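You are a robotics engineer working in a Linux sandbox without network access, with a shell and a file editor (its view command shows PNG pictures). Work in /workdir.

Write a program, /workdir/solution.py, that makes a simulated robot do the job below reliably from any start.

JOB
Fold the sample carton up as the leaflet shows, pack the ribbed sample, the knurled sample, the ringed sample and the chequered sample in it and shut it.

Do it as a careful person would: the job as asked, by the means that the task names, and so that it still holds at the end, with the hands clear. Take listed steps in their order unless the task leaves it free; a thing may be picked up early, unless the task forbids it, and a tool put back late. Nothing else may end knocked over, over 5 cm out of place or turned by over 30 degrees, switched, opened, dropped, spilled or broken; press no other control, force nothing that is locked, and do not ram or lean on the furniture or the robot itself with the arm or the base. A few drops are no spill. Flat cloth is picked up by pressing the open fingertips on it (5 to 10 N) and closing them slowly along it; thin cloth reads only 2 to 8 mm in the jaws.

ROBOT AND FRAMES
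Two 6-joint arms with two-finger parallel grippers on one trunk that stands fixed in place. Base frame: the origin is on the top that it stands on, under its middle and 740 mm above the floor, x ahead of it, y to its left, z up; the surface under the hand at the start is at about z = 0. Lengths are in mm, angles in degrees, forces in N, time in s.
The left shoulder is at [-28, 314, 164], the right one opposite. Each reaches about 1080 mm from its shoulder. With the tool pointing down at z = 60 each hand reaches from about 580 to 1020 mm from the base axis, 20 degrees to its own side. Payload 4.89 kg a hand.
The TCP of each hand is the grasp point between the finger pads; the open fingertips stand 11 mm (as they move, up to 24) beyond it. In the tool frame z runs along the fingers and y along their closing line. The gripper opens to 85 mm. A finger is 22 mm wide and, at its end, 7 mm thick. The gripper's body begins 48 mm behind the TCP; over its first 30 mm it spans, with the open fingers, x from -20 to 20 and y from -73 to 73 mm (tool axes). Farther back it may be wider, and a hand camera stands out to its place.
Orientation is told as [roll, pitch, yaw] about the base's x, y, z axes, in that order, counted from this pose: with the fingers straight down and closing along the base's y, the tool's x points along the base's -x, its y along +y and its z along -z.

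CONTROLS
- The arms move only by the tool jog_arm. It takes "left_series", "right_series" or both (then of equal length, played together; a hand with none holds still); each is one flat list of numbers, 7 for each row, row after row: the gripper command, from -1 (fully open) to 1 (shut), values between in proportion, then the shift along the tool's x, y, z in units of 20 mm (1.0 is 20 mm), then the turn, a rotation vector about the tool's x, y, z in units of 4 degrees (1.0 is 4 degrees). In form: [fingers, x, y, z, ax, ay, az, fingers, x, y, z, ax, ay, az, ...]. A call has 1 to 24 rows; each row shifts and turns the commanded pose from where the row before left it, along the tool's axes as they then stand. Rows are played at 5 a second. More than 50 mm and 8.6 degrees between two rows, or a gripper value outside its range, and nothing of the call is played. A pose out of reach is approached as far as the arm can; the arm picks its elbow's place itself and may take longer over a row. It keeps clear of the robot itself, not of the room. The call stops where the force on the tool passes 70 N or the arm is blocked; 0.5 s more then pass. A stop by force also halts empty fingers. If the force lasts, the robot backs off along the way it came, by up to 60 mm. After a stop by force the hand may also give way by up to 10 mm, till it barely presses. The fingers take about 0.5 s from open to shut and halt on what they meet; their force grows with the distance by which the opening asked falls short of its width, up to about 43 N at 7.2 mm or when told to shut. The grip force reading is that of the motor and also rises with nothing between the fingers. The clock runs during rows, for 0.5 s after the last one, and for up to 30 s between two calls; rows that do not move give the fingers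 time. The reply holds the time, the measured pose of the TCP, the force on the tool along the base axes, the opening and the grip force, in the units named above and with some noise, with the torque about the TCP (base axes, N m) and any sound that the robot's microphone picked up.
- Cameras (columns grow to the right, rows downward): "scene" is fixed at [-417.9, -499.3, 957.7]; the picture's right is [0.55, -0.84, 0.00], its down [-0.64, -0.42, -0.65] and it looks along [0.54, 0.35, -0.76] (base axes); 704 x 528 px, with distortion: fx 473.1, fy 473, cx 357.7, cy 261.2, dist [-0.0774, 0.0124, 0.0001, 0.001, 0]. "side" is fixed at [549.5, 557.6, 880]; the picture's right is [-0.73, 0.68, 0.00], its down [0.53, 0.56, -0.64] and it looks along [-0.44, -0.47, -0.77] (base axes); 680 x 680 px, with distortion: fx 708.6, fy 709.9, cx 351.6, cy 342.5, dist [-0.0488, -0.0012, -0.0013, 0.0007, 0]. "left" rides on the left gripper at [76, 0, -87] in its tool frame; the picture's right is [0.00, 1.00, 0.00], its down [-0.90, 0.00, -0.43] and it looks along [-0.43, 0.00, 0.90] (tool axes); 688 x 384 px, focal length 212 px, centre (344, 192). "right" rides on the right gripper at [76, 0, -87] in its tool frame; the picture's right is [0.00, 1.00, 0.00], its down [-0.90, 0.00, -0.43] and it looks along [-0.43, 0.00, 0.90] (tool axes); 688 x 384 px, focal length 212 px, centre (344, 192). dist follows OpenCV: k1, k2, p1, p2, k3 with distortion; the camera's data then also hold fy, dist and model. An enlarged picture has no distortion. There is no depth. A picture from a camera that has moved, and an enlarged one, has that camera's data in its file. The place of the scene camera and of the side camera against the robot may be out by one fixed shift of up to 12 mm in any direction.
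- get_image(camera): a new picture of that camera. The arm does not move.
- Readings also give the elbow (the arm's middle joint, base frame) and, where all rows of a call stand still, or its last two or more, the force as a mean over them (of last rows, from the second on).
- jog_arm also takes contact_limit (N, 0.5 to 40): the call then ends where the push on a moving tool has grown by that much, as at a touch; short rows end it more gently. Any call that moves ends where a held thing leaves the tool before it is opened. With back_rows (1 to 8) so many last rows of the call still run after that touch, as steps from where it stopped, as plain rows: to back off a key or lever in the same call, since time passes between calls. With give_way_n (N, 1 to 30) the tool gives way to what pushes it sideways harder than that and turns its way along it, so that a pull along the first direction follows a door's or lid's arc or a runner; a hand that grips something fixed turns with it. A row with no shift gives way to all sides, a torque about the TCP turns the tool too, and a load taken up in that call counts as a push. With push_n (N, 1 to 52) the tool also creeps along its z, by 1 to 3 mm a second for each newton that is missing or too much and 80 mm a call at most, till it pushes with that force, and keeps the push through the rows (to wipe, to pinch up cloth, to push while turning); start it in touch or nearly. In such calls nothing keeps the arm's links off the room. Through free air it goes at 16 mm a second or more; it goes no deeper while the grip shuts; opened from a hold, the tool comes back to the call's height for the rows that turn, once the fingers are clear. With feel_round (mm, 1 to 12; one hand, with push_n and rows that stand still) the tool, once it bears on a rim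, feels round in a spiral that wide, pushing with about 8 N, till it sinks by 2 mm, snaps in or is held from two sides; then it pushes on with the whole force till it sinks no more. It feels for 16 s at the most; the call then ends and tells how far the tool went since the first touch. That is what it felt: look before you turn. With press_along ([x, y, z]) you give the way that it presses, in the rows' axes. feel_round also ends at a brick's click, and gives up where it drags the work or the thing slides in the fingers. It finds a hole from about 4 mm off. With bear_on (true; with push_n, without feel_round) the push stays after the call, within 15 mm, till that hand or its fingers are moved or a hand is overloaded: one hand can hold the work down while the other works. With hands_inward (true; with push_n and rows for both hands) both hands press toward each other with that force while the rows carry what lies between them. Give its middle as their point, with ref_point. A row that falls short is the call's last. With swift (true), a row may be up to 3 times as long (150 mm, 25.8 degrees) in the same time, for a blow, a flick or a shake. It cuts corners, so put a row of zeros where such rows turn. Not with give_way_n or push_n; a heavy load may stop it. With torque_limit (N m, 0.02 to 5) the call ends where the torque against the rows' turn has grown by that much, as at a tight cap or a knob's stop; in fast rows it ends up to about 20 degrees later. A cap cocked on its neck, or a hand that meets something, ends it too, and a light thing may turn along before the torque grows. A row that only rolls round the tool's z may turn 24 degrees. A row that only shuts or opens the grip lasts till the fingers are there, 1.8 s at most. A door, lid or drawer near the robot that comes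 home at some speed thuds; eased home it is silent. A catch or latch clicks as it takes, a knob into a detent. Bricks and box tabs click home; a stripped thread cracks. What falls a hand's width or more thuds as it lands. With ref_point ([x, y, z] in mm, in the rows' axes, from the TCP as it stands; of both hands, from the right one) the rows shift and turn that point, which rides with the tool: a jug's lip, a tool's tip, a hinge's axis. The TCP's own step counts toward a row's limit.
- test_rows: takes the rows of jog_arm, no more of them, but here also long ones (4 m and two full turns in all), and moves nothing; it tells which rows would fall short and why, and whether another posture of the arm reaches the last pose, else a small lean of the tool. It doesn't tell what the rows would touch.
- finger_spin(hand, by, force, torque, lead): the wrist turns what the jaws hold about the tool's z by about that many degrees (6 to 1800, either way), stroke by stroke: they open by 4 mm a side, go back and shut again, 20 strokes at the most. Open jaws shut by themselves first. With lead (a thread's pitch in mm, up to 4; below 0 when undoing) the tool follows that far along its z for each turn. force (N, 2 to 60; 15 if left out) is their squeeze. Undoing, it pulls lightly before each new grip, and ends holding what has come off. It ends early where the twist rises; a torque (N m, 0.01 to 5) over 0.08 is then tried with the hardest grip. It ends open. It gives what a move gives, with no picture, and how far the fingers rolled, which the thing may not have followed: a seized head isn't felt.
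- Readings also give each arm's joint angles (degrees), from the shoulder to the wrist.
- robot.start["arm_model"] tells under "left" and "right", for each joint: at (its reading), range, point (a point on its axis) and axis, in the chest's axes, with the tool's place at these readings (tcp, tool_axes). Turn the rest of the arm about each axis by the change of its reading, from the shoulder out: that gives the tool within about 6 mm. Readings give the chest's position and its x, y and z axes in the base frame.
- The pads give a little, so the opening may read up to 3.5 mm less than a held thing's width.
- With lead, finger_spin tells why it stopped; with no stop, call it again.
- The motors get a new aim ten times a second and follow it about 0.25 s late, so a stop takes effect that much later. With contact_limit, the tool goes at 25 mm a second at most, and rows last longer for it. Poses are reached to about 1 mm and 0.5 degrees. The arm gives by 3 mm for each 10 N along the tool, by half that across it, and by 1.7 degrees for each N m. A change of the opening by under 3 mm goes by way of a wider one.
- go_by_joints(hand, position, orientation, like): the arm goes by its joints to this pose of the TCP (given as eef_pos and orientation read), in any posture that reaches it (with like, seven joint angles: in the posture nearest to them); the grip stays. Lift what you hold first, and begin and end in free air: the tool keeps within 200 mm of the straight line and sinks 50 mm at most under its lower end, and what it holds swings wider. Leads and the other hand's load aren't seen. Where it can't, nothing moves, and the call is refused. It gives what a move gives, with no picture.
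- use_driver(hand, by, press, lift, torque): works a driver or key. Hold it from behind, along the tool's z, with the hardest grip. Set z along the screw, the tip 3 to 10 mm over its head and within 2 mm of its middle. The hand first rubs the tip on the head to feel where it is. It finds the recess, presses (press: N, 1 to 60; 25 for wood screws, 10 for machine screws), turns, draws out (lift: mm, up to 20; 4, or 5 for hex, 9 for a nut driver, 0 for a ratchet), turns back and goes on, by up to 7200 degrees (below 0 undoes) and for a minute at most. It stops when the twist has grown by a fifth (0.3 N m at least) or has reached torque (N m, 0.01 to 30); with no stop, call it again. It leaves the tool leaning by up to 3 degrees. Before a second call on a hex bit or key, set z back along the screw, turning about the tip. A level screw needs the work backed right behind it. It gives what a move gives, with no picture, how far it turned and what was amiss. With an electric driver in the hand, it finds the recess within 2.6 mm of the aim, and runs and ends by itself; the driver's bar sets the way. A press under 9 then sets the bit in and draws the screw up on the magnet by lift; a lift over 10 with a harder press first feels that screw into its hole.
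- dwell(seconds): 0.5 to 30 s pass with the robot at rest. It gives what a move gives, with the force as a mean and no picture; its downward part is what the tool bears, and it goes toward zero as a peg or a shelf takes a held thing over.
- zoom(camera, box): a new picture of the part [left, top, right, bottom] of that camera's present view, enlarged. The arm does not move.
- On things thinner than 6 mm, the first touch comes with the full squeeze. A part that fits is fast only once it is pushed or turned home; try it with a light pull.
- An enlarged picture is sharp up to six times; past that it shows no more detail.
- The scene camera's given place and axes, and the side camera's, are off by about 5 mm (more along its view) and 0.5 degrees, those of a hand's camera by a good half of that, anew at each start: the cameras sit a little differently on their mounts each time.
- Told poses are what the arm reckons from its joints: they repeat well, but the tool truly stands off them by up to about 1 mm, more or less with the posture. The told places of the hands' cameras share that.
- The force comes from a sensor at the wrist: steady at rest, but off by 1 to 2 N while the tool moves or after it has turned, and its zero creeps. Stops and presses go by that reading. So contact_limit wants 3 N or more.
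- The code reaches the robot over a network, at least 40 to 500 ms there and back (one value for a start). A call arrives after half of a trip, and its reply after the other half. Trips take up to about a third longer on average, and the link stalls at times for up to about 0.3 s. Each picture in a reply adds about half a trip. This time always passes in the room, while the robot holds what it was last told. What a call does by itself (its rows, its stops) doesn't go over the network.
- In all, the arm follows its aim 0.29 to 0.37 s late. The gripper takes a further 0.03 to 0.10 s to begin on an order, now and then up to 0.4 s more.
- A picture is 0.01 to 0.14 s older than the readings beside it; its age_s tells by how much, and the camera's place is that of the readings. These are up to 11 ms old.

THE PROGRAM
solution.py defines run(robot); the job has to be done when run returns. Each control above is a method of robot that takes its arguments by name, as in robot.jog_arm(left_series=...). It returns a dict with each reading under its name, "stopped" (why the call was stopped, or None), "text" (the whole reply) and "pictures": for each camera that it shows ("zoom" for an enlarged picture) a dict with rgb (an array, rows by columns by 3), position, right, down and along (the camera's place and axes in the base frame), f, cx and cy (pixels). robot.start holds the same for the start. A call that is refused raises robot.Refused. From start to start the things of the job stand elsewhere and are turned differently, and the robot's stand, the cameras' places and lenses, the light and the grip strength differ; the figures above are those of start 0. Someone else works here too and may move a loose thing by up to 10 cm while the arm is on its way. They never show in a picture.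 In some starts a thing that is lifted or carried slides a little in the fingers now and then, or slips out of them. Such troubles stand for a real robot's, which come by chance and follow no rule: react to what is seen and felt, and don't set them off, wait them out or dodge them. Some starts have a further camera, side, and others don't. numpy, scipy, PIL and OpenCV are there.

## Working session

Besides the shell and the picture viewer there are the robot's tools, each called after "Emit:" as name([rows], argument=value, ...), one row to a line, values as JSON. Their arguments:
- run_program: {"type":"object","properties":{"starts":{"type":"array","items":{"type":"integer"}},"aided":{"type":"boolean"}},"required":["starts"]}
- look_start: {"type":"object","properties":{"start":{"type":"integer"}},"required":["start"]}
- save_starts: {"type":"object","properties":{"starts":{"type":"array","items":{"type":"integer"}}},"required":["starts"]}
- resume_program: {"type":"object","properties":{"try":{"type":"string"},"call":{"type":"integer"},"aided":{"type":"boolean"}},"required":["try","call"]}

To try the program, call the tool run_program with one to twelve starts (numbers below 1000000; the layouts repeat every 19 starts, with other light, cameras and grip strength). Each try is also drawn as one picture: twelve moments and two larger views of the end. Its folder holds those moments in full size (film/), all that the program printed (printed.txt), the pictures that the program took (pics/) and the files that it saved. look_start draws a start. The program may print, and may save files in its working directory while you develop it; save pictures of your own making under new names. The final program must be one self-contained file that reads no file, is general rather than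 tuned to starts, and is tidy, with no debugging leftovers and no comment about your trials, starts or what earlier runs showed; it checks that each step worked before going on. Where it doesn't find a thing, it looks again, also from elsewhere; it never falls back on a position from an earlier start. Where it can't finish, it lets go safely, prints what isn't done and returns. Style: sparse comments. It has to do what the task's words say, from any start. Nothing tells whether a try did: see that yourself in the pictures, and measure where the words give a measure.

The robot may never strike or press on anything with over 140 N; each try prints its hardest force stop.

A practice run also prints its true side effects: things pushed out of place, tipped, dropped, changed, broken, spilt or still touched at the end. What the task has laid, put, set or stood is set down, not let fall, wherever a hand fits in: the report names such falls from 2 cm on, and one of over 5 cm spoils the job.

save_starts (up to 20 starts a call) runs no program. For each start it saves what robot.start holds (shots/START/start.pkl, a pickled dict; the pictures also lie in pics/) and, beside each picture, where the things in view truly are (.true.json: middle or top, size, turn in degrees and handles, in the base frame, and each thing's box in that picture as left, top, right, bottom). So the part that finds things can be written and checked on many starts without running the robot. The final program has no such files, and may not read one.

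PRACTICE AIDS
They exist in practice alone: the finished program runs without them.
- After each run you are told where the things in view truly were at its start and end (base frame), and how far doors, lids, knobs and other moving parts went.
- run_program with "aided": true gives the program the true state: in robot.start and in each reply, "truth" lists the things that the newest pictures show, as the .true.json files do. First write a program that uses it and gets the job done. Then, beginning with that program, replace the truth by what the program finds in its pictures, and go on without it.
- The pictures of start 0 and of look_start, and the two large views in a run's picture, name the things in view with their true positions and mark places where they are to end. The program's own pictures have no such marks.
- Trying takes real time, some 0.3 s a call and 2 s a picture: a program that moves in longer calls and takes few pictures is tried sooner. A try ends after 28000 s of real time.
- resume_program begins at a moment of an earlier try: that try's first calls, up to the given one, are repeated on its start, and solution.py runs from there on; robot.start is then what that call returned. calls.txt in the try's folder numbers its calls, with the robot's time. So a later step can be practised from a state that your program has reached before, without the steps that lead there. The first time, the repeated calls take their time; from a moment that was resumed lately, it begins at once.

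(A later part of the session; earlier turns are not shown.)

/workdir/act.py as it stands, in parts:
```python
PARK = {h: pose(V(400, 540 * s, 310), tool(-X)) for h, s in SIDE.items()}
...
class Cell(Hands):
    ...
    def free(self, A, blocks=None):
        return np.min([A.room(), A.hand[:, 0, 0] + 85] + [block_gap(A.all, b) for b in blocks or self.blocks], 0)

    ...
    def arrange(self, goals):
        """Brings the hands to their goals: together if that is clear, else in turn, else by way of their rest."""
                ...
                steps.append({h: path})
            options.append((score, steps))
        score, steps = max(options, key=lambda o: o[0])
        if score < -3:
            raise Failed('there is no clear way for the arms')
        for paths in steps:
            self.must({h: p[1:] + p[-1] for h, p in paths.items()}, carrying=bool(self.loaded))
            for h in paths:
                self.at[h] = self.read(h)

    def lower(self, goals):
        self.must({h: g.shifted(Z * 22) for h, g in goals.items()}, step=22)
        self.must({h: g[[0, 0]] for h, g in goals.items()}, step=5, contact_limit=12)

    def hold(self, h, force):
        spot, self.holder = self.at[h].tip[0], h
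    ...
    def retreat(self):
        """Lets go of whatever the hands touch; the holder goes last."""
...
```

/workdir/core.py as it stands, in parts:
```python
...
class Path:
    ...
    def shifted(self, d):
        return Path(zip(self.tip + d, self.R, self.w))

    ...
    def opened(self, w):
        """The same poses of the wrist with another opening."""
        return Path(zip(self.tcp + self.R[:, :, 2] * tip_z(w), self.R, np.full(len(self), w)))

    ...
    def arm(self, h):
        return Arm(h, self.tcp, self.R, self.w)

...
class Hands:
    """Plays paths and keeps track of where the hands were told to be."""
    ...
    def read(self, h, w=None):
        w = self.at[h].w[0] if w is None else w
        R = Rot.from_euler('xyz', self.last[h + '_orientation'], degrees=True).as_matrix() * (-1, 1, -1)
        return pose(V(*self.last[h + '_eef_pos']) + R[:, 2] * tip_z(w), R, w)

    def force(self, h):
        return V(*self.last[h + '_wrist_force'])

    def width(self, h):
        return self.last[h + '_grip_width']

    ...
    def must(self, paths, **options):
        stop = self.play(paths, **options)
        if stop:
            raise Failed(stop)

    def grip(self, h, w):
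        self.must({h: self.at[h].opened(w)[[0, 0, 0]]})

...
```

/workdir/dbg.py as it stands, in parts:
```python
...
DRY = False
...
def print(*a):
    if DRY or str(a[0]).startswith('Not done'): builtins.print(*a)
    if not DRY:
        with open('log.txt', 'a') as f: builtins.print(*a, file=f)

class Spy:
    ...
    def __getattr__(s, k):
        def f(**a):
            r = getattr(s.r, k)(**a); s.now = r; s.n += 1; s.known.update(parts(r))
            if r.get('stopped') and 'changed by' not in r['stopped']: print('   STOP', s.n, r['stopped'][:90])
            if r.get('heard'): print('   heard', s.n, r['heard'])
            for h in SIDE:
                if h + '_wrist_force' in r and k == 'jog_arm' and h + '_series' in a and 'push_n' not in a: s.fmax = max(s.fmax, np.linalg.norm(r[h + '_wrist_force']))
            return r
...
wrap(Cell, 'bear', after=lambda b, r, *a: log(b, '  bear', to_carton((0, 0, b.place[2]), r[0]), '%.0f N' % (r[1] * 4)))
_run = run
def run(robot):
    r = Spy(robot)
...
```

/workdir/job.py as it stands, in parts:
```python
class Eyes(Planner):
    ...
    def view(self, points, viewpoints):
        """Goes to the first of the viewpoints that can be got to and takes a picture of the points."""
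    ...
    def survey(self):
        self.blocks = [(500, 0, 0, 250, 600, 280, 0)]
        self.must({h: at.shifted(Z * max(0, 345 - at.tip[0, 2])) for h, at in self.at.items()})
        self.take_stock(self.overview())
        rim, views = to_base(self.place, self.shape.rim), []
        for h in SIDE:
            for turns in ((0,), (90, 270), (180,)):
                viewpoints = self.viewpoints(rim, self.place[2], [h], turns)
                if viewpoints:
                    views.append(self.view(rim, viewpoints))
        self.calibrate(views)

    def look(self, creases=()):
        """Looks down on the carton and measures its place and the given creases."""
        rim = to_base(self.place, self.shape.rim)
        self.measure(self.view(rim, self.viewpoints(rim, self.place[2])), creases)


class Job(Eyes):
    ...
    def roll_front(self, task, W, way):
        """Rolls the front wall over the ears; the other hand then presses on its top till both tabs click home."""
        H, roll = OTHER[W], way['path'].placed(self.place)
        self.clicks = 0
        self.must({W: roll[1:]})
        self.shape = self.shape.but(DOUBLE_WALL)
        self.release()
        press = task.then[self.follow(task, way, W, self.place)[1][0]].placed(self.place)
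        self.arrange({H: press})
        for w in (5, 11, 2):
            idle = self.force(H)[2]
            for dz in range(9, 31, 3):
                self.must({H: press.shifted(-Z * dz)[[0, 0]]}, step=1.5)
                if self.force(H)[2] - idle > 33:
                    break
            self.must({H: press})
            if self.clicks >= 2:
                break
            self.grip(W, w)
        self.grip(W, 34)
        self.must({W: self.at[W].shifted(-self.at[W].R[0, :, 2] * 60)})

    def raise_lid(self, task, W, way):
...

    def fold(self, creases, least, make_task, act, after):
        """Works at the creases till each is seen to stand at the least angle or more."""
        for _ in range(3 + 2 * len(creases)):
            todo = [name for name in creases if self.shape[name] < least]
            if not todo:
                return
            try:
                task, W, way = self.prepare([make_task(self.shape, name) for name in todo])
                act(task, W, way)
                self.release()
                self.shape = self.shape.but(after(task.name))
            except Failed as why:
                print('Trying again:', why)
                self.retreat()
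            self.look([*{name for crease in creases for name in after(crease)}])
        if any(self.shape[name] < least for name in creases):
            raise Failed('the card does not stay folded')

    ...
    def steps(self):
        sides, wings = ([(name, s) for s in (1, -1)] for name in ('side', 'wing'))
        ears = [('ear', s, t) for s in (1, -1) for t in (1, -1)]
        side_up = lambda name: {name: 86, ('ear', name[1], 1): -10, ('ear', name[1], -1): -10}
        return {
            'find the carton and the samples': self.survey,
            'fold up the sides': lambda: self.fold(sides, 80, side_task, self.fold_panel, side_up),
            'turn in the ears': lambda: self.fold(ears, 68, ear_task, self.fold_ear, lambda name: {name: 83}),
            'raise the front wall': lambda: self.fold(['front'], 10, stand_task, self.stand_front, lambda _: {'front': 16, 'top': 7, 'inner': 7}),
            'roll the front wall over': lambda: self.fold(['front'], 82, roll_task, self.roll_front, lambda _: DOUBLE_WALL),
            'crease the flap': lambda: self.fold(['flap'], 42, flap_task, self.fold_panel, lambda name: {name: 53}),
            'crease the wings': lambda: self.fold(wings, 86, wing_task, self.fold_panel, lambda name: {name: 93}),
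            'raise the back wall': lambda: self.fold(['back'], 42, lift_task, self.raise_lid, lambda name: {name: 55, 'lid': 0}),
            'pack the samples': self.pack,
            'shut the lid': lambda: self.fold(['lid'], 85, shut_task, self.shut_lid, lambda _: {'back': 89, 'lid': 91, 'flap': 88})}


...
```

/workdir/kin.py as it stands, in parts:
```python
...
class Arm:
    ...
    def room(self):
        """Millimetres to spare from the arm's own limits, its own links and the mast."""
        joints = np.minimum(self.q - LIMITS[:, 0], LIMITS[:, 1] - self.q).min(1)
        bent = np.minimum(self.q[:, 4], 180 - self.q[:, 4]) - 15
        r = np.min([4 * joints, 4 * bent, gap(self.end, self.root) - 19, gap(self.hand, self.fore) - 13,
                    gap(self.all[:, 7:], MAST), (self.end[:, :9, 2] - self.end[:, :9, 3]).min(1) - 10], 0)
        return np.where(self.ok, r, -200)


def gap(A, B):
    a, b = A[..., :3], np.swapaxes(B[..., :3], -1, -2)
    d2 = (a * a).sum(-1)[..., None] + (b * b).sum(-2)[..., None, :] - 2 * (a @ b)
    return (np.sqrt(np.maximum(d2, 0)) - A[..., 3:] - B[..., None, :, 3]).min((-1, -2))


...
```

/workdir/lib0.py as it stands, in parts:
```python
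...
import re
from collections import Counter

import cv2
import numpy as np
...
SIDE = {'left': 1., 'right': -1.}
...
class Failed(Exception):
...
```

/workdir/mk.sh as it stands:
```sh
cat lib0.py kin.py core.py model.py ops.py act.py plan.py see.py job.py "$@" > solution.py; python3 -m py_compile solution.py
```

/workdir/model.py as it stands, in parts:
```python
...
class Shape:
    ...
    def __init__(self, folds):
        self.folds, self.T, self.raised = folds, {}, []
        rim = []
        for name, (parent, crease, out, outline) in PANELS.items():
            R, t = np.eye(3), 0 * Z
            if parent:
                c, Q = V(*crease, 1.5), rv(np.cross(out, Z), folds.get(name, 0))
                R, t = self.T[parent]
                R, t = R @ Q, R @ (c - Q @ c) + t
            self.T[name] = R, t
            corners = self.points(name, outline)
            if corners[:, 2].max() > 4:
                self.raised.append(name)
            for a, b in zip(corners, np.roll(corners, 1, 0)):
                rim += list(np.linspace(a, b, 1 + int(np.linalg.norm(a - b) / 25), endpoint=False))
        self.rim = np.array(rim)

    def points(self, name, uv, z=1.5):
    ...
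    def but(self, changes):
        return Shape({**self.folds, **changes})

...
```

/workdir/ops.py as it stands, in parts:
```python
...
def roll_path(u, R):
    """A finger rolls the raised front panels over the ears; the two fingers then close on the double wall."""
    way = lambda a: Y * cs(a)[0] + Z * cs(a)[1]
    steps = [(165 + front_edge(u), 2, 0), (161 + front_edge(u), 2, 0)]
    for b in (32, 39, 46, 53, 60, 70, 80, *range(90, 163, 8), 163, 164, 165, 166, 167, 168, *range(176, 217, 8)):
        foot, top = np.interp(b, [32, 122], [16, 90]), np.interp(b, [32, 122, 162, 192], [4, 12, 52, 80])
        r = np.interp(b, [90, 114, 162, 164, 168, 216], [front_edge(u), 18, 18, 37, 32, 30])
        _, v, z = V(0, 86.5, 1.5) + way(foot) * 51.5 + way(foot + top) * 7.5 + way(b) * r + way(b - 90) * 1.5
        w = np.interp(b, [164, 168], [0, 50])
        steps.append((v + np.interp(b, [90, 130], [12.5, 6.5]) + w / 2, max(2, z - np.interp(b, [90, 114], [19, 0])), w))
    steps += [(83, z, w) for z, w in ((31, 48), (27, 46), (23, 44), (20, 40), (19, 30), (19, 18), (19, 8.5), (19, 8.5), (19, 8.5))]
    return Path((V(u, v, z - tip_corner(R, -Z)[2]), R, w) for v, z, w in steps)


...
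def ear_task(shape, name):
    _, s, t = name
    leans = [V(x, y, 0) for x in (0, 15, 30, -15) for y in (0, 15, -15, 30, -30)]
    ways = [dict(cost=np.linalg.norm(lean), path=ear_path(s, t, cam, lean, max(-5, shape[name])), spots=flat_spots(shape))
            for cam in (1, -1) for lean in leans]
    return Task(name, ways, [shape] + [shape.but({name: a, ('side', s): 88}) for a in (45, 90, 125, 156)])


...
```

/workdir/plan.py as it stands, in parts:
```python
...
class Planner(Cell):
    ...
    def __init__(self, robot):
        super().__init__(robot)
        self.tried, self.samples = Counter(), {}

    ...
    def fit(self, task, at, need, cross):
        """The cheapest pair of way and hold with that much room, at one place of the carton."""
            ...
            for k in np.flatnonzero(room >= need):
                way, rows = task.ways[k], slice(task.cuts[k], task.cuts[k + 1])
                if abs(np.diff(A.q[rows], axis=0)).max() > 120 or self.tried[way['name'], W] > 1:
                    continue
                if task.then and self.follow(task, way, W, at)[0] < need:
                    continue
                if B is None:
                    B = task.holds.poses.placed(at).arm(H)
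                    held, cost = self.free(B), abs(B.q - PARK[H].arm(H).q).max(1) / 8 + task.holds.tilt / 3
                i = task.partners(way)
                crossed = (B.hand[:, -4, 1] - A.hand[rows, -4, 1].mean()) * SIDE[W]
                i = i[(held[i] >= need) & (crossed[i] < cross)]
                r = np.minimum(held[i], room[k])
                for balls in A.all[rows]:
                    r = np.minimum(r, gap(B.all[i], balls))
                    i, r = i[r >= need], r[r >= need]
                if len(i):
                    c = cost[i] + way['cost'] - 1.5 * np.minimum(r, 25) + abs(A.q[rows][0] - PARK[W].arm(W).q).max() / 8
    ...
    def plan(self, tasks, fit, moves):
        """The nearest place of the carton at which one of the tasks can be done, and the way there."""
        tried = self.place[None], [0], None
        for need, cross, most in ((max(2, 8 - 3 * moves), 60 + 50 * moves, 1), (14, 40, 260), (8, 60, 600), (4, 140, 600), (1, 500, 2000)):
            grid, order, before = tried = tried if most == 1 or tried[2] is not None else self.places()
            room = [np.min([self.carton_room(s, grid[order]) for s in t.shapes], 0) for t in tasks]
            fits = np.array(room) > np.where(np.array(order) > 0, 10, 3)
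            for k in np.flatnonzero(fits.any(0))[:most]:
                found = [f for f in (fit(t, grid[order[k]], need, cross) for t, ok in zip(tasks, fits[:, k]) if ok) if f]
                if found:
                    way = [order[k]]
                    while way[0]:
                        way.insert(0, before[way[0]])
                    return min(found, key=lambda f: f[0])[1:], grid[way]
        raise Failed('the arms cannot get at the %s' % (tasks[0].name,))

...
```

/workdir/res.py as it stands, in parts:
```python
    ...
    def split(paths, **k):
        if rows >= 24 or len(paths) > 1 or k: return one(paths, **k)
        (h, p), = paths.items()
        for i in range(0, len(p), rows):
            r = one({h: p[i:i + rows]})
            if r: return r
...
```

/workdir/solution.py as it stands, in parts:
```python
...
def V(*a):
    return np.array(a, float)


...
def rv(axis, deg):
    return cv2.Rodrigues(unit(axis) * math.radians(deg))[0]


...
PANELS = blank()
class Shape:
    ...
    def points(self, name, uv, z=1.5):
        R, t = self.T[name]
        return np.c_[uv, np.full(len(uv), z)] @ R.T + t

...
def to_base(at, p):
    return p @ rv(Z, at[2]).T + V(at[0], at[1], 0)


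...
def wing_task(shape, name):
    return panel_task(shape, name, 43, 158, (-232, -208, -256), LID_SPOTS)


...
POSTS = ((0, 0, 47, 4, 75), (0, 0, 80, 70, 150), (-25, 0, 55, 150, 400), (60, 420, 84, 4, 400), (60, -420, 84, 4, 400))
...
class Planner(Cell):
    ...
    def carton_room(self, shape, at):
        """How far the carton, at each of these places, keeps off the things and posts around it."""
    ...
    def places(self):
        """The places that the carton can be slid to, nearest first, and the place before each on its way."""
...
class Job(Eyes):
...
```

```bash
cd /workdir && sed -n 30,33p runs/053_start28/log.txt | cut -c1-200; sed -n 17,20p runs/053_start20/log.txt | cut -c1-200; sed -n 25,29p runs/053_start21/log.txt | cut -c1-250;  sed -n 20,25p runs/053_start24/log.txt | cut -c1-200; ls runs/053_start28/*17*.pkl runs/053_start28/*18*.pkl runs/053_start24/*14*.pkl runs/053_start21/*1[56]*.pkl; cat pk.py
```

```text
[167 t419] plan ('ear', -1, 1) right [ 95. 130. -63.] cost 0 room 8 legs 1 cpu 0
Trying again: the right arm fell short
[181 t456] look l [ 384. -455.  178.] off [ 289. -585.  241.] bw=-2 lbe=84 lfe=84 ls=87 rbe=85 rfe=88 rs=60 Fmax 16
Trying again: the arms cannot get at the front
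[123 t306] plan ('ear', -1, 1) right [147. 158. -59.] cost 0 room 16 legs 1 cpu 0
Trying again: the right arm fell short
[130 t333] look l [147. 158. -59.] off [0. 0. 0.] lbe=82 lfe=85 ls=88 rbe=85 rfe=-13 rs=86 Fmax 5
[130 t333] plan ('ear', -1, 1) right [147. 158. -59.] cost 21 room 16 legs 1 cpu 0
[154 t369] plan ('ear', -1, 1) right [104. 153. -80.] cost 0 room 22 legs 1 cpu 0
   STOP 163 stopped in row 17 (left hand): the force on the tool passed its limit at 70 N (the reading
Trying again: stopped in row 17 (left hand): the force on the tool passed its limit at 70 N (the readings are from after the stop); the commanded pose is now the measured one
[168 t403] look l [ 96. 155. -78.] off [-8.  2.  2.] lbe=84 lfe=83 ls=88 rbe=83 rfe=26 rs=88 Fmax 3
[168 t403] plan ('ear', -1, 1) right [ 96. 155. -78.] cost 15 room 14 legs 1 cpu 0
[142 t391] look l [126. 138.  31.] off [0. 1. 0.] lbe=86 lfe=84 ls=87 rbe=88 rs=85 Fmax 11
[142 t391] plan ('ear', -1, 1) left [126. 138.  31.] cost 34 room 19 legs 1 cpu 0
   STOP 151 stopped in row 3 (left hand): the force on the tool passed its limit at 70 N (the readings
Trying again: stopped in row 3 (left hand): the force on the tool passed its limit at 70 N (the readings are from after the stop); the commanded pose is now the measured one
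[157 t424] look r [130. 137.  31.] off [ 4. -1.  0.] lbe=86 lfe=84 ls=87 rbe=88 rs=73 Fmax 8
[157 t424] plan ('ear', -1, 1) left [130. 137.  31.] cost 30 room 12 legs 1 cpu 0
runs/053_start21/d154_look.pkl
runs/053_start21/d158_hover.pkl
runs/053_start21/d168_look.pkl
runs/053_start21/d215_look.pkl
runs/053_start24/d142_look.pkl
runs/053_start24/d146_hover.pkl
runs/053_start28/d118_look.pkl
runs/053_start28/d171_hover.pkl
runs/053_start28/d181_look.pkl
runs/053_start28/d184_look.pkl
runs/053_start28/d186_look.pkl
runs/053_start28/d189_look.pkl
import sys,pickle,cv2,numpy as np,os
# pk.py cols W pickle[:view] ... -> tmp/v.png
cols,W=int(sys.argv[1]),int(sys.argv[2]); g=[]
for f in sys.argv[3:]:
    f,_,k=f.partition(':'); d=pickle.load(open(f,'rb'))
    for v in (d['views'] if not k else [d['views'][int(k)]]):
        im=cv2.resize(v['picture']['rgb'][:,:,::-1],(W,W*384//688),interpolation=cv2.INTER_AREA)
        cv2.putText(im,f.split('start')[-1][:-4],(4,14),0,.45,(0,255,255),1,cv2.LINE_AA); g.append(im)
g+=[0*g[0]]*(-len(g)%cols)
cv2.imwrite('/workdir/tmp/v.png',np.vstack([np.hstack(g[i:i+cols]) for i in range(0,len(g),cols)]))
```

```bash
cd /workdir && python3 pk.py 3 560 runs/053_start28/d171_hover.pkl runs/053_start28/d181_look.pkl runs/053_start21/d158_hover.pkl runs/053_start21/d168_look.pkl runs/053_start24/d142_look.pkl runs/053_start24/d146_hover.pkl:0 runs/053_start24/d157_look.pkl
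```

```text
(no output)
```

View /workdir/tmp/v.png

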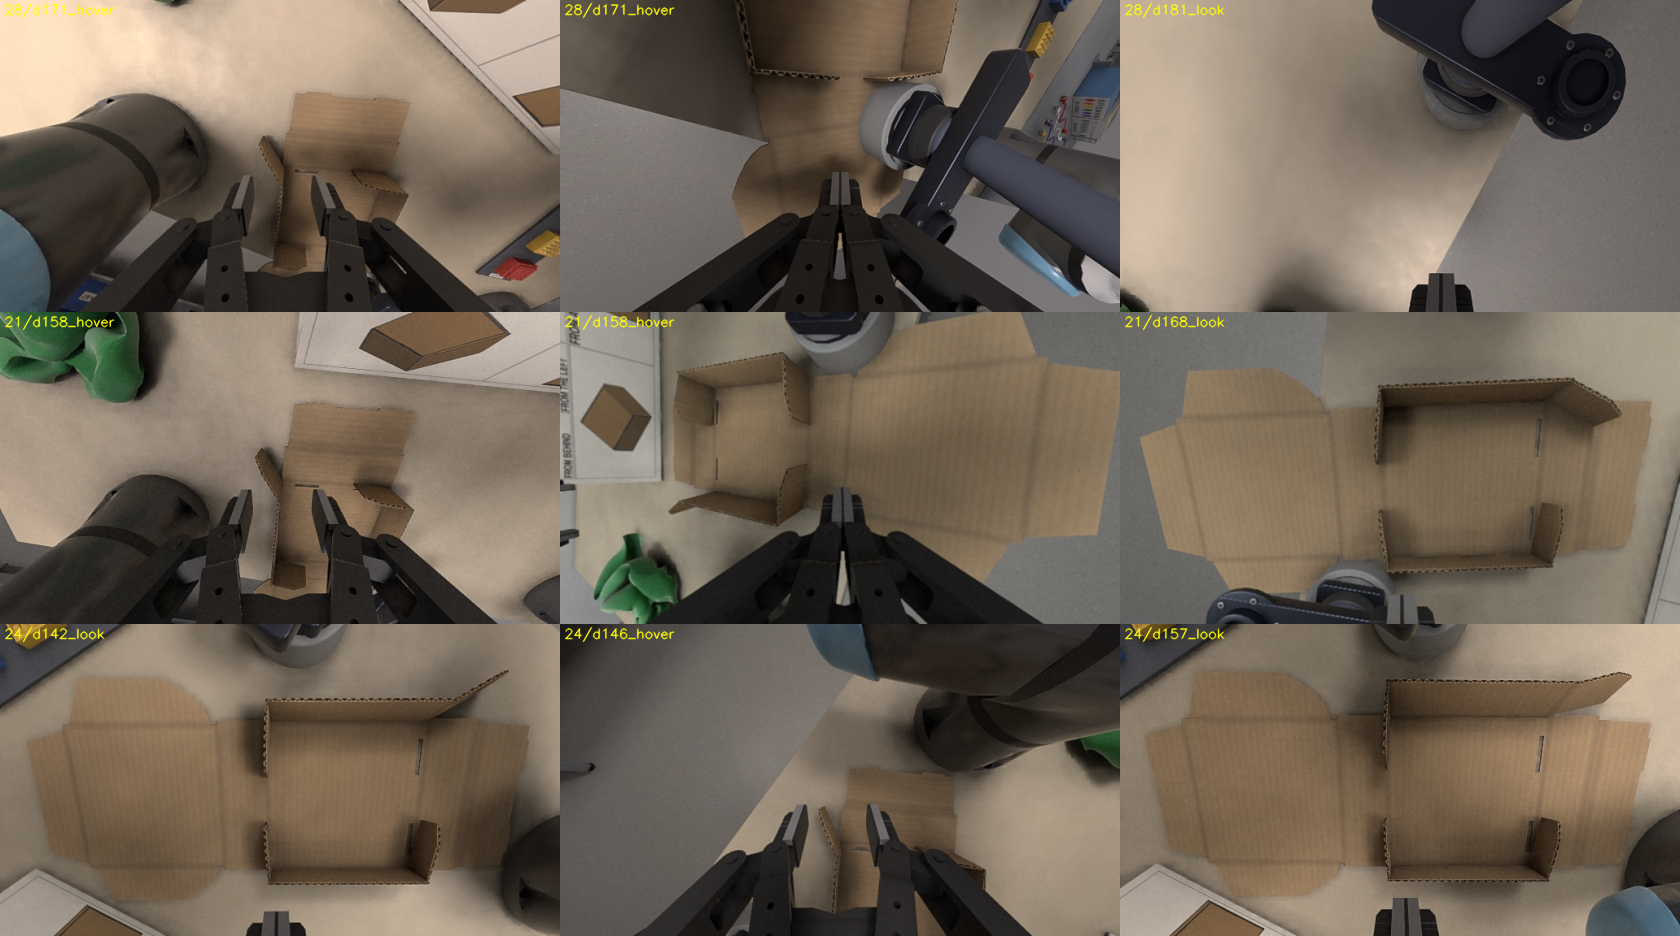

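```bash
cd /workdir && cat dry.py drys.sh; grep -n "Not done\|Trying" runs/053_start30/log.txt | head -3; python3 - <<'E'
import pickle,glob,numpy as np
for f in sorted(glob.glob('/workdir/runs/053_start*/d*look.pkl')):
    d=pickle.load(open(f,'rb'))
    T={t['name'].replace('sample carton ',''):t for t in d['views'][0]['truth']}
    e=[(k,round(t['now'])) for k,t in T.items() if 'ear' in k and t['now']<-1]
    if e and 'side' in str(d['more']['creases']): print(f[24:],e,[(k,round(t['now'])) for k,t in T.items() if 'side' in k and 'now' in t])
E
```

```text
import sys,pickle,numpy as np,json,glob
import solution as S
from scipy.spatial.transform import Rotation as Rot
R0=np.diag([-1.,1,-1])
class Fake:
    class Refused(Exception): pass
    def __init__(s,i):
        s.start=pickle.load(open(f'shots/{i}/start.pkl','rb')); s.r=dict(s.start); th={}
        for f in glob.glob(f'shots/{i}/pics/*.true.json'):
            for t in json.load(open(f))['things']: th[t['name']]=t
        s.start['truth']=s.r['truth']=list(th.values()); s.r['stopped']=None
    def jog_arm(s,**k):
        r=dict(s.r); r['stopped']=None
        for h in ('left','right'):
            a=k.get(h+'_series')
            if not a: continue
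            p=np.array(r[h+'_eef_pos']); R=Rot.from_euler('xyz',r[h+'_orientation'],degrees=True).as_matrix()@R0; a=np.reshape(a,(-1,7))
            assert len(a)<=24
            for x in a:
                assert np.linalg.norm(x[1:4])<2.5 and np.linalg.norm(x[4:])<2.15
                p=p+R@x[1:4]*20; R=R@Rot.from_rotvec(x[4:]*4,degrees=True).as_matrix()
            w=round((1-x[0])*42.5,1); w={0:2.8,7.5:9.7,36:46 if p[2]<400 and s.job.__dict__.get('packing') else 36}.get(w,w)
            r[h+'_eef_pos']=list(p); r[h+'_orientation']=list(Rot.from_matrix(R@R0).as_euler('xyz',degrees=True)); r[h+'_grip_width']=w
        r['time_s']=round(r['time_s']+.2*max(len(k.get(h+'_series',[])) for h in ('left','right'))/7+.8,1); s.r=r; return r
    def get_image(s,camera): return s.start
    def zoom(s,camera,box): return dict(s.start,pictures={'zoom':s.start['pictures'][camera]})
    def dwell(s,seconds): s.r['time_s']+=seconds; return s.r
    def test_rows(s,**k): return dict(text='')
S.DRY=True
S.Cell.bear=lambda b,*a:(np.zeros(3),4.)
f=Fake(int(sys.argv[1]))
S.wrap(S.Job,'survey',before=lambda b:setattr(f,'job',b)); S.wrap(S.Job,'pack',before=lambda b:setattr(b,'packing',1),after=lambda b,r:setattr(b,'packing',0))
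import os; os.chdir('tmp'); N=sys.argv[1]
job=S.Job(S.Spy(f)); f.job=job; steps=list(job.steps().items()); k0=int(sys.argv[2]) if len(sys.argv)>2 else 0; k1=int(sys.argv[3]) if len(sys.argv)>3 else 99
if k0:
    st,f.r=pickle.load(open(f'dry/{N}_{k0}.pkl','rb')); job.__dict__.update(st)
try:
    for k,(title,step) in list(enumerate(steps))[k0:k1]:
        step(); pickle.dump(({k:v for k,v in job.__dict__.items() if k!='robot'},f.r),open(f'dry/{N}_{k+1}.pkl','wb'))
except S.Failed as e: print('Not done',title,e)
print('END',round(f.r['time_s']))
# drys.sh "layouts" [from [to]]
export OMP_NUM_THREADS=1 OPENBLAS_NUM_THREADS=1
echo $1 | tr ' ' '\n' | timeout 575 xargs -P2 -I{} sh -c "python3 dry.py {} $2 $3 > tmp/dry/{}.txt 2>&1"
for i in $1; do echo "$i: carries $(grep -c 'legs [2-9]\|legs 1[0-9]' tmp/dry/$i.txt) minroom $(grep -o 'room [-0-9]*' tmp/dry/$i.txt | sort -k2 -n | head -1) $(grep -h 'again\|Not done\|Error\|END' tmp/dry/$i.txt | cut -c1-90 | uniq -c | tr -s ' ' | tr '\n' '|')"; done
2:Not done: find the carton and the samples; fold up the sides; turn in the ears; raise the front wall; roll the front wall over; crease the flap; crease the wings; raise the back wall; pack the samples; shut the lid. Reason: no hand gets to a place to look from.
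9/d054_look.pkl [('left back ear', -16), ('left front ear', -16)] [('left side', 88), ('right side', 0)]
9/d086_look.pkl [('left back ear', -16), ('right back ear', -13), ('left front ear', -16), ('right front ear', -11)] [('left side', 88), ('right side', 87)]
0/d049_look.pkl [('left back ear', -13), ('left front ear', -13)] [('right side', 0), ('left side', 87)]
0/d069_look.pkl [('left back ear', -13), ('right back ear', -13), ('left front ear', -13), ('right front ear', -13)] [('left side', 87), ('right side', 87)]
1/d046_look.pkl [('left back ear', -16), ('left front ear', -16)] [('left side', 88), ('right side', 0)]
1/d078_look.pkl [('left back ear', -16), ('left front ear', -16), ('right back ear', -13)] [('left side', 88), ('right side', 87)]
2/d048_look.pkl [('left back ear', -12), ('left front ear', -12)] [('left side', 86), ('right side', 0)]
2/d077_look.pkl [('left back ear', -12), ('right back ear', -13), ('left front ear', -12), ('right front ear', -19)] [('left side', 86), ('right side', 87)]
3/d060_look.pkl [('right back ear', -13)] [('left side', 0), ('right side', 87)]
3/d093_look.pkl [('left back ear', -13), ('right back ear', -13), ('left front ear', -13), ('right front ear', -13)] [('left side', 87), ('right side', 87)]
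4/d048_look.pkl [('left back ear', -12), ('left front ear', -12)] [('left side', 87), ('right side', 0)]
4/d081_look.pkl [('left back ear', -12), ('right back ear', -14), ('left front ear', -12)] [('left side', 87), ('right side', 88)]
5/d055_look.pkl [('right back ear', -14)] [('left side', 0), ('right side', 87)]
5/d091_look.pkl [('left back ear', -13), ('right back ear', -14), ('left front ear', -13)] [('left side', 87), ('right side', 87)]
6/d047_look.pkl [('left back ear', -13), ('left front ear', -13)] [('left side', 87), ('right side', 0)]
6/d077_look.pkl [('left back ear', -13), ('right back ear', -13), ('left front ear', -13), ('right front ear', -2)] [('left side', 87), ('right side', 87)]
7/d071_look.pkl [('left back ear', -12), ('left front ear', -12)] [('left side', 86), ('right side', 0)]
7/d101_look.pkl [('left back ear', -12), ('right back ear', -13), ('left front ear', -12), ('right front ear', -13)] [('left side', 86), ('right side', 87)]
8/d047_look.pkl [('left back ear', -15), ('left front ear', -15)] [('left side', 88), ('right side', 0)]
8/d070_look.pkl [('left back ear', -15), ('left front ear', -15)] [('left side', 88), ('right side', 0)]
8/d092_look.pkl [('left back ear', -15), ('left front ear', -15), ('right back ear', -13)] [('left side', 88), ('right side', 87)]
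9/d047_look.pkl [('left back ear', -13), ('left front ear', -13)] [('left side', 87), ('right side', 0)]
9/d077_look.pkl [('right back ear', -15), ('left back ear', -13), ('right front ear', -18)] [('right side', 88), ('left side', 87)]
```

```bash
cd /workdir && cat runs/053_start30/log.txt | cut -c1-200; cat runs/053_start30/calls.txt; python3 - <<'E'
s=open('kin.py').read()
s=s.replace("gap(self.end, self.root) - 19","gap(self.end, self.root) - 25")
open('kin.py','w').write(s)
s=open('ops.py').read()
s=s.replace("max(-5, shape[name])","shape[name] + 3")
s=s.replace("(19, 18), (19, 8.5), (19, 8.5), (19, 8.5))]","(19, 18), *[(19, 8.5)] * 4)]")
open('ops.py','w').write(s)
E
```

```text
[7 t10] stock [110. 233. -13.]
Not done: find the carton and the samples; fold up the sides; turn in the ears; raise the front wall; roll the front wall over; crease the flap; crease the wings; raise the back wall; pack the samples
END 18 
1 1.5 s jog_arm
2 5.0 s jog_arm
3 5.5 s get_image
4 6.1 s get_image
5 10.3 s jog_arm
6 10.8 s get_image
7 11.3 s get_image
8 17.3 s jog_arm
9 22.5 s jog_arm
10 23.0 s zoom
11 27.2 s jog_arm
12 27.6 s zoom
13 33.5 s jog_arm
14 33.9 s zoom
15 40.0 s jog_arm
16 42.8 s jog_arm
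17 44.4 s jog_arm
18 45.9 s jog_arm
```

```bash
cd /workdir && python3 - <<'E'
def sub(f,a,b):
    s=open(f).read(); assert a in s,(f,a); open(f,'w').write(s.replace(a,b))
sub('plan.py','''                    held, cost = self.free(B), abs(B.q - PARK[H].arm(H).q).max(1) / 8 + task.holds.tilt / 3
''','''                    held = np.min([self.free(B), gap(B.end, B.root) - 34, B.hand[:, 0, 0] + 53], 0)
                    cost = abs(B.q - PARK[H].arm(H).q).max(1) / 8 + task.holds.tilt / 3
''')
sub('plan.py','self.tried, self.samples = Counter(), {}','self.tried, self.samples, self.setbacks = Counter(), {}, 0')
sub('plan.py','''        tried = self.place[None], [0], None
        for need, cross, most in ((max(2, 8 - 3 * moves), 60 + 50 * moves, 1), (14, 40, 260), (8, 60, 600), (4, 140, 600), (1, 500, 2000)):
''','''        tried, more = (self.place[None], [0], None), 6 * min(2, self.setbacks)
        for need, cross, most in ((max(2, 8 + more - 3 * moves), 60 + 50 * moves, 1), (14 + more, 40, 260), (8, 60, 600), (4, 140, 600), (1, 500, 2000)):
''')
sub('act.py','''            self.at[h] = self.read(h)
            if self.at[h].tip[0, 2] < 180:
                pinching = self.width(h) > self.at[h].w[0] + 1.5
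                at = self.at[h].opened(min(85, self.width(h) + 10)) if pinching else self.at[h]
                self.play({h: at[[0, 0]] + at.shifted(-at.R[0, :, 2] * 60)}, step=15)
                self.at[h] = self.read(h)
''','''            at = self.at[h] = self.read(h)
            if at.tip[0, 2] < 180:
                if 1.5 < self.width(h) < 60 and h != self.holder:
                    at = at.opened(max(34, self.width(h) + 10))
                    self.play({h: at[[0, 0, 0]]})
                if self.play({h: at.shifted(-at.R[0, :, 2] * 65)}, step=15):
                    self.play({h: self.at[h].shifted(Z * 55)}, step=15)
                self.at[h] = self.read(h)
''')
sub('job.py','''        self.arrange({H: press})
        for w in (5, 11, 2):
            idle = self.force(H)[2]
            for dz in range(9, 31, 3):
                self.must({H: press.shifted(-Z * dz)[[0, 0]]}, step=1.5)
                if self.force(H)[2] - idle > 33:
                    break
            self.must({H: press})
            if self.clicks >= 2:
                break
            self.grip(W, w)
        self.grip(W, 34)
        self.must({W: self.at[W].shifted(-self.at[W].R[0, :, 2] * 60)})
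''','''        self.arrange({H: press})
        idle, self.holder = self.force(H)[2], H
        for w in (8.5, 5, 11, 2):
            self.grip(W, w)
            for dz in range(9, 31, 3):
                if self.play({H: press.shifted(-Z * dz)[[0, 0]]}, step=1.5) or self.force(H)[2] - idle > 33:
                    break
            if self.clicks >= 2:
                self.must({H: press, W: self.at[W].opened(34)[[0, 0, 0]]})
                return self.must({W: self.at[W].shifted(-self.at[W].R[0, :, 2] * 60)})
            self.must({H: press.shifted(-Z * 12)})
        raise Failed('the tabs do not click home')
''')
sub('job.py','''        self.must({W: roll[1:]})
        self.shape''','''        self.must({W: roll[1:]})
        if self.width(W) < 9.2:
            print('thin', self.width(W))
        self.shape''')
sub('job.py','''        for _ in range(3 + 2 * len(creases)):
            todo''','''        self.setbacks = 0
        for _ in range(4 + 2 * len(creases)):
            todo''')
sub('job.py','''                self.shape = self.shape.but(after(task.name))
            except Failed as why:
                print('Trying again:', why)
                self.retreat()
''','''                self.shape, self.setbacks = self.shape.but(after(task.name)), 0
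            except Failed as why:
                self.recover(why)
''')
sub('job.py','''    def fold(self, creases''','''    def recover(self, why):
        print('Trying again:', why)
        self.setbacks += 1
        self.retreat()

    def fold(self, creases''')
sub('job.py','''            except Failed as why:
                print('Trying again:', why)
                self.retreat()
            self.look()''','''            except Failed as why:
                self.recover(why)
            self.look()''')
sub('job.py','''                if viewpoints:
                    views.append(self.view(rim, viewpoints))
''','''                with suppress(Failed):
                    views.append(self.view(rim, viewpoints))
''')
sub('job.py',"{name: 86, ('ear', name[1], 1): -10, ('ear', name[1], -1): -10}","{name: 87, ('ear', name[1], 1): -13, ('ear', name[1], -1): -13}")
sub('lib0.py','from collections import Counter\n','from collections import Counter\nfrom contextlib import suppress\n')
sub('dbg.py',"_run = run\n","""_play = Hands.play
def play(b, paths, **k):
    r = _play(b, paths, **k)
    if r and 'fell short' in r and b.holder not in paths:
        print('   SHORT', b.robot.n, r, {h: (b.read(h).tip[0], b.read(h).arm(h).q[0]) for h in SIDE}, b.last['text'][:0], [l for l in b.last['text'].split('\\n') if ':' not in l[:24] or 'short' in l][:3])
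    return r
Hands.play = play
_run = run
""")
sub('dry.py',"r['time_s']=round(r['time_s']+.2*max(len(k.get(h+'_series',[])) for h in ('left','right'))/7+.8,1)","r['heard']='click, click'; r['time_s']=round(r['time_s']+.2*max(len(k.get(h+'_series',[])) for h in ('left','right'))/7+.8,1)")
sub('dbg.py',"if r.get('heard'):","if r.get('heard') and not DRY:")
E
sh mk.sh dbg.py aid.py; time sh drys.sh "0 1 2 3 4 5 6 7 8 9"
```

```text
0: carries 13 minroom room 6  1 END 1013|
1: carries 4 minroom room 8  1 END 804|
2: carries 9 minroom room 8  1 END 892|
3: carries 12 minroom room 11  1 END 986|
4: carries 11 minroom room 6  1 END 990|
5: carries 8 minroom room 14  1 END 891|
6: carries 8 minroom room 10  1 END 891|
7: carries 12 minroom room 6  1 END 1002|
8: carries 10 minroom room 8  1 END 961|
9: carries 8 minroom room 9  1 END 906|
real	3m47.415s
user	6m25.448s
sys	0m7.949s
```

```bash
cd /workdir && time sh drys.sh "10 11 12 13 14 15 16 17 18"
```

```text
10: carries 11 minroom room 7  1 END 959|
11: carries 6 minroom room 10  1 END 872|
12: carries 8 minroom room 10  1 END 901|
13: carries 8 minroom room 6  7 Trying again: the arms cannot get at the ('wing', -1)| 1 Not done crease the wings the card does not stay folded| 1 END 672|
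14: carries 11 minroom room 8  1 END 969|
15: carries 11 minroom room 5  1 END 974|
16: carries 7 minroom room 9  1 END 876|
17: carries 7 minroom room 5  1 END 881|
18: carries 11 minroom room 10  1 END 966|
real	3m17.607s
user	5m29.962s
sys	0m6.692s
```

```bash
cd /workdir && cut -c1-110 tmp/dry/13.txt | grep plan | tail -12; cat > tmp/d6.py <<'E'
import sys,pickle; sys.path.insert(0,'.')
import solution as S; from solution import *
import builtins; print=builtins.print
def draw(b,shape,places,name):
    im=np.full((900,1100,3),255,np.uint8); P=lambda x,y:(int(550-y),int(700-x))
    for x,y,yaw,hl,hd,*_ in b.blocks:
        c=[V(x,y,0)+rv(Z,yaw)@V(i*hl,j*hd,0) for i,j in((1,1),(1,-1),(-1,-1),(-1,1))]; cv2.polylines(im,[np.array([P(*p[:2]) for p in c])],1,(0,0,0))
    for x,y,r,*_ in POSTS: cv2.circle(im,P(x,y),r,(100,100,100))
    for at,col in zip(places,((0,0,255),(0,150,0),(255,0,0),(200,0,200))):
        for n in PANELS: cv2.polylines(im,[np.array([P(*p[:2]) for p in to_base(at,shape.points(n,PANELS[n][3]))])],1,col)
    cv2.imwrite(name,im)
st,r=pickle.load(open('tmp/dry/13_6.pkl','rb')); b=S.Job.__new__(S.Job); b.__dict__.update(st)
print(b.place,b.shape.folds,b.blocks)
for folds,name in (({},('wing',-1)),({},('wing',1)),({('wing',1):93},('wing',-1))):
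    b.shape=b.shape.but(folds); t=wing_task(b.shape,name)
    grid,order,before=b.places(); room=np.min([b.carton_room(s,grid[order]) for s in t.shapes],0)
    print(name,len(order),(room>10).sum(),(room>3).sum(),grid[order].min(0),grid[order].max(0)); g=grid[order][room>5]; print(g[:3], len(g) and (g.min(0),g.max(0)))
draw(b,b.shape,[b.place],'tmp/v.png')
E
python3 tmp/d6.py
```

```text
[105 t266] plan ('ear', -1, -1) left [117. 165. -38.] cost 15 room 19 legs 6 cpu 3
[114 t287] plan ('ear', -1, -1) left [117. 165. -38.] cost 0 room 11 legs 1 cpu 0
[129 t326] plan ('ear', -1, 1) right [ 77. 165. -98.] cost 15 room 16 legs 9 cpu 3
[138 t348] plan ('ear', -1, 1) right [ 77. 165. -98.] cost 15 room 16 legs 1 cpu 0
[153 t390] plan front left [ 57. 165. -98.] cost 0 room 17 legs 2 cpu 0
[162 t407] plan front left [ 57. 165. -98.] cost 0 room 17 legs 1 cpu 0
[178 t451] plan front right [ 37. 165. -98.] cost 15 room 15 legs 2 cpu 1
[188 t469] plan front right [ 47. 165. -98.] cost 0 room 14 legs 1 cpu 1
[216 t529] plan flap right [ 47. 145. -23.] cost 30 room 20 legs 11 cpu 4
[226 t548] plan flap right [ 47. 145. -23.] cost 15 room 6 legs 1 cpu 0
[245 t592] plan ('wing', 1) left [ 27. 185.   7.] cost 0 room 16 legs 6 cpu 2
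[255 t613] plan ('wing', 1) left [ 27. 185.   7.] cost 0 room 16 legs 1 cpu 0
[ 47. 145. -23.] {('side', 1): 90, ('ear', 1, 1): 90, ('ear', 1, -1): 83, ('side', -1): 90, ('ear', -1, 1): 90, ('ear', -1, -1): 83, 'front': 90, 'top': 90, 'inner': 90, 'flap': 53} [(390.0, 105.0, -97.0, 210.0, 96.5, 270.0, 146.0), (206.3, -242.9, -26.3, 158.0, 45.0, 25.0, 0.0)]
('wing', -1) 327 228 244 [ 27. -35. -98.] [207. 265.  22.]
[[ 47. 145. -23.]
 [ 47. 165. -23.]
 [ 47. 145. -38.]] (array([ 27., -15., -98.]), array([187., 265., -23.]))
('wing', 1) 327 148 169 [ 27. -35. -98.] [207. 265.  22.]
[[ 47. 185.  -8.]
 [ 47. 205.  -8.]
 [ 67. 205.  -8.]] (array([ 27., -35., -98.]), array([207., 265.,  22.]))
('wing', -1) 123 7 19 [ 27. -35. -98.] [207. 265.  37.]
[[ 47. 145. -23.]
 [ 87. 125. -38.]
 [107. 165. -38.]] (array([ 47., -15., -98.]), array([207., 245.,   7.]))
```

View /workdir/tmp/v.png

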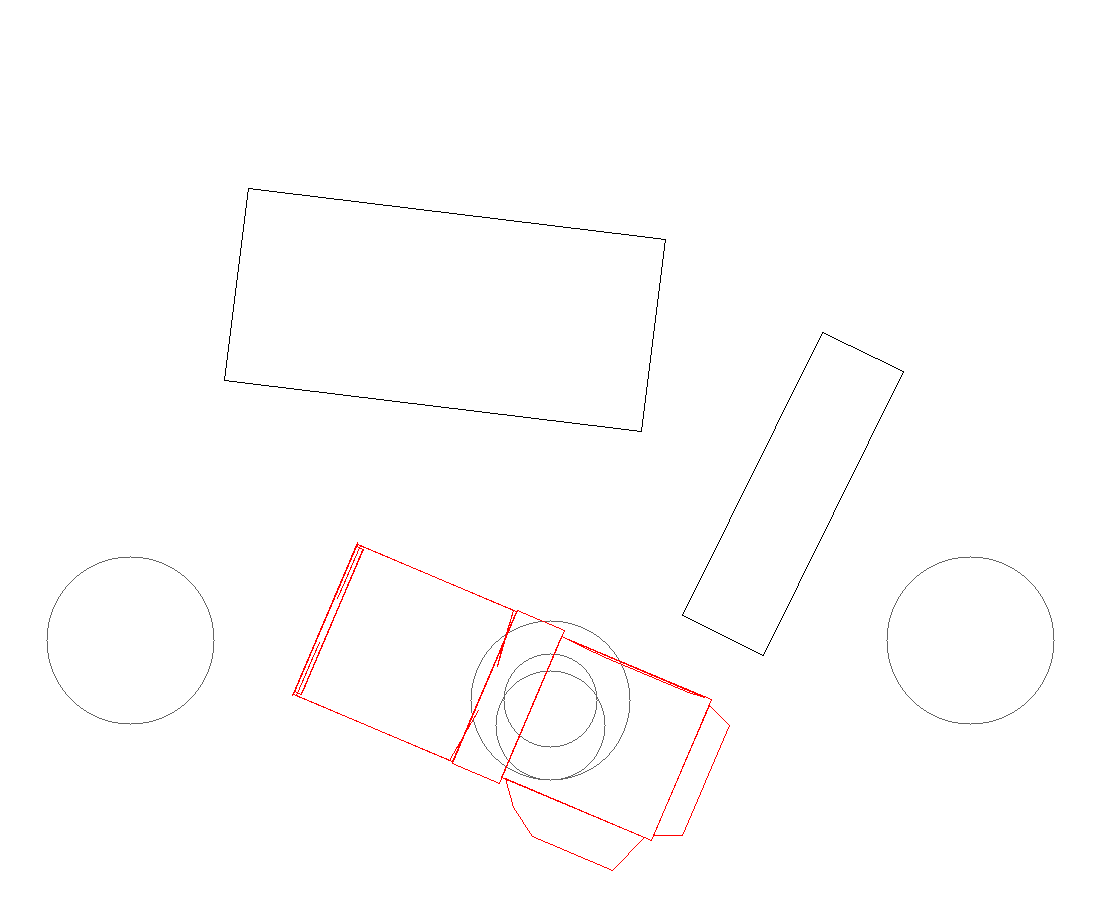

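```bash
cd /workdir && python3 - <<'E'
def sub(f,a,b):
    s=open(f).read(); assert a in s,(f,a); open(f,'w').write(s.replace(a,b))
sub('model.py','''        self.rim = np.array(rim)
''','''        # A flat panel may lie under the mast's foot, but not the lid once its edges stand up.
        if 'flap' in self.raised:
            rim += list(self.points('lid', [(u, v) for u in (-76, -25, 25, 76) for v in (-140, -180, -220, -260)], 5))
        self.rim = np.array(rim)
''')
E
sh mk.sh dbg.py aid.py; time sh drys.sh "13 0 7 15 4 17 8 3 10 14" 5
```

```text
13: carries 2 minroom room 9  7 Trying again: the arms cannot get at the ('wing', -1)| 1 Not done crease the wings the card does not stay folded| 1 END 657|
0: carries 6 minroom room 8  1 END 997|
7: carries 5 minroom room 3  1 END 940|
15: carries 4 minroom room 11  1 END 961|
4: carries 3 minroom room 8  1 END 908|
17: carries 2 minroom room 15  1 END 858|
8: carries 3 minroom room 8  1 END 935|
3: carries 5 minroom room 15  1 END 962|
10: carries 5 minroom room 18  1 END 941|
14: carries 3 minroom room 9  1 END 889|
real	1m3.509s
user	1m53.755s
sys	0m3.094s
```

```bash
cd /workdir && cut -c1-110 tmp/dry/13.txt | grep plan | tail -12; cat > tmp/d6b.py <<'E'
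exec(open('tmp/d6.py').read().split("print(b.place")[0])
print(b.place)
ps=[]
for folds,name in (({},('wing',-1)),({},('wing',1)),({('wing',1):93},('wing',-1))):
    b.shape=b.shape.but(folds); t=wing_task(b.shape,name)
    grid,order,before=b.places(); room=np.min([b.carton_room(s,grid[order]) for s in t.shapes],0)
    print(name,len(order),(room>10).sum(),(room>3).sum(),grid[order].min(0),grid[order].max(0)); g=grid[order][room>3]; print(g[:3], len(g) and (g.min(0),g.max(0)))
    ok=[(x,b.fit(t,x,1,500)) for x in g[::3]]; ok=[(x,f[-1]) for x,f in ok if f]; print('  fit',len(ok),ok[:4])
    ps.append(g[len(g)//2])
draw(b,b.shape,[b.place]+ps,'tmp/v.png')
E
python3 tmp/d6b.py
```

```text
[0 t529] plan flap right [107. 225.   7.] cost 0 room 18 legs 15 cpu 3
[10 t548] plan flap right [115.4 233.4   4.6] cost 0 room 20 legs 5 cpu 0
[20 t568] plan flap right [115.4 233.4   4.6] cost 0 room 20 legs 1 cpu 0
[36 t600] plan ('wing', 1) right [115.4 233.4   4.6] cost 15 room 9 legs 1 cpu 0
[115.4 233.4   4.6]
('wing', -1) 2 0 0 [115.4 213.4   4.6] [115.4 233.4   4.6]
[] 0
  fit 0 []Traceback (most recent call last):
  File "/workdir/tmp/d6b.py", line 9, in <module>
    ps.append(g[len(g)//2])
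              ~^^^^^^^^^^^
IndexError: index 0 is out of bounds for axis 0 with size 0
```

View /workdir/tmp/v.png

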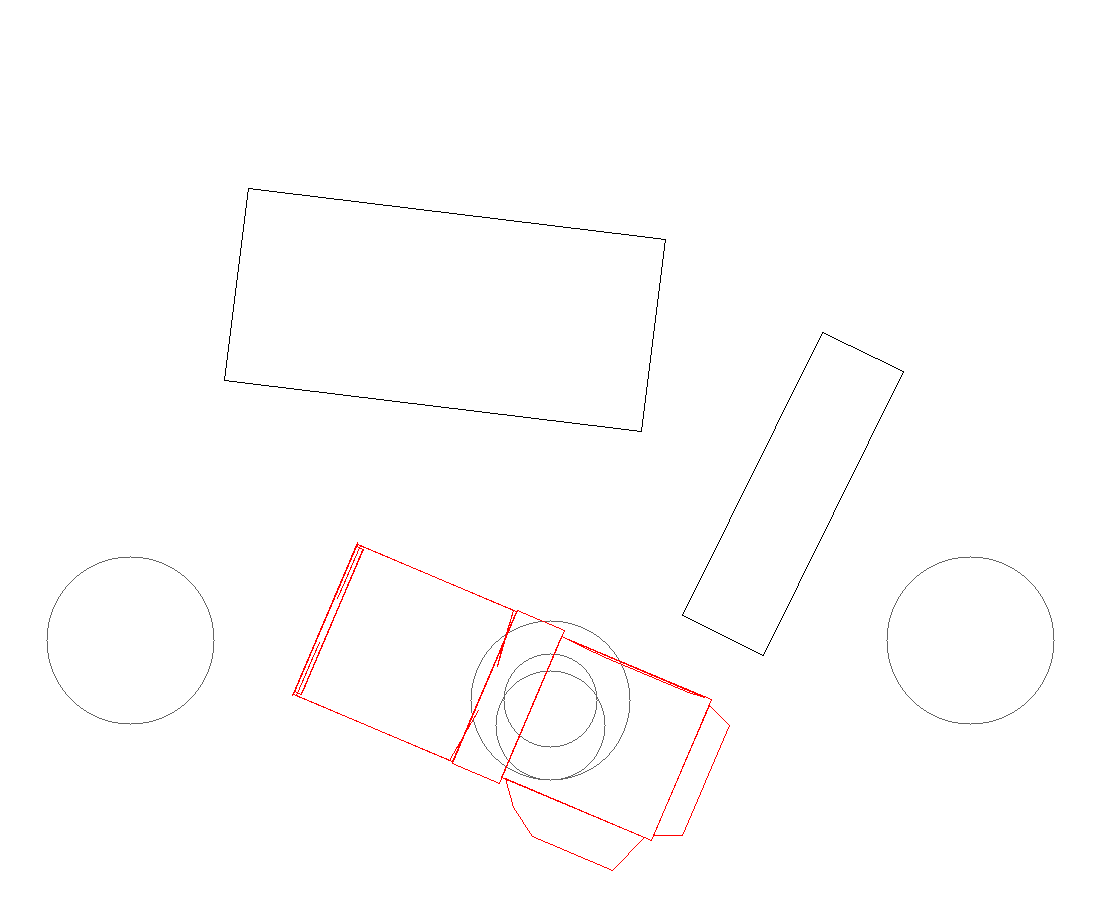

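```bash
cd /workdir && cat > tmp/d6b.py <<'E'
exec(open('tmp/d6.py').read().split("print(b.place")[0])
b.shape=b.shape.but({('wing',1):93}); t=wing_task(b.shape,('wing',-1))
grid,order,before=b.places(); room=np.min([b.carton_room(s,grid[order]) for s in t.shapes],0)
print(b.place,b.carton_room(b.shape,b.place),len(order),(room>10).sum(),(room>3).sum(),grid[order].min(0),grid[order].max(0))
G=np.array([(x,y,a) for x in range(20,300,10) for y in range(-40,340,10) for a in range(-110,60,5)],float)
room=np.min([b.carton_room(s,G) for s in t.shapes],0); g=G[room>5]; print(len(g))
ok=[(x,b.fit(t,x,4,500)) for x in g[::max(1,len(g)//300)]]; ok=[(x,f[-1]) for x,f in ok if f]; print('  fit',len(ok),[(x.tolist(),round(r)) for x,r in ok[::max(1,len(ok)//15)]])
draw(b,b.shape,[b.place]+[x for x,_ in ok[::max(1,len(ok)//3)]],'tmp/v.png')
E
python3 tmp/d6b.py
```

```text
[115.4 233.4   4.6] [10.8] 22 0 5 [ 35.4 173.4 -10.4] [215.4 293.4  34.6]
2306
  fit 68 [([120.0, 120.0, -100.0], 13), ([130.0, 120.0, -105.0], 6), ([140.0, 140.0, -100.0], 9), ([140.0, 200.0, -85.0], 8), ([150.0, 140.0, -100.0], 10), ([160.0, 110.0, -100.0], 7), ([160.0, 190.0, -100.0], 6), ([160.0, 230.0, -75.0], 11), ([170.0, 150.0, -100.0], 11), ([170.0, 190.0, -75.0], 11), ([170.0, 230.0, -65.0], 13), ([180.0, 130.0, -90.0], 30), ([180.0, 190.0, -75.0], 10), ([180.0, 270.0, -65.0], 19), ([190.0, 190.0, -95.0], 10), ([190.0, 270.0, -75.0], 17), ([220.0, 280.0, -5.0], 6)]
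```

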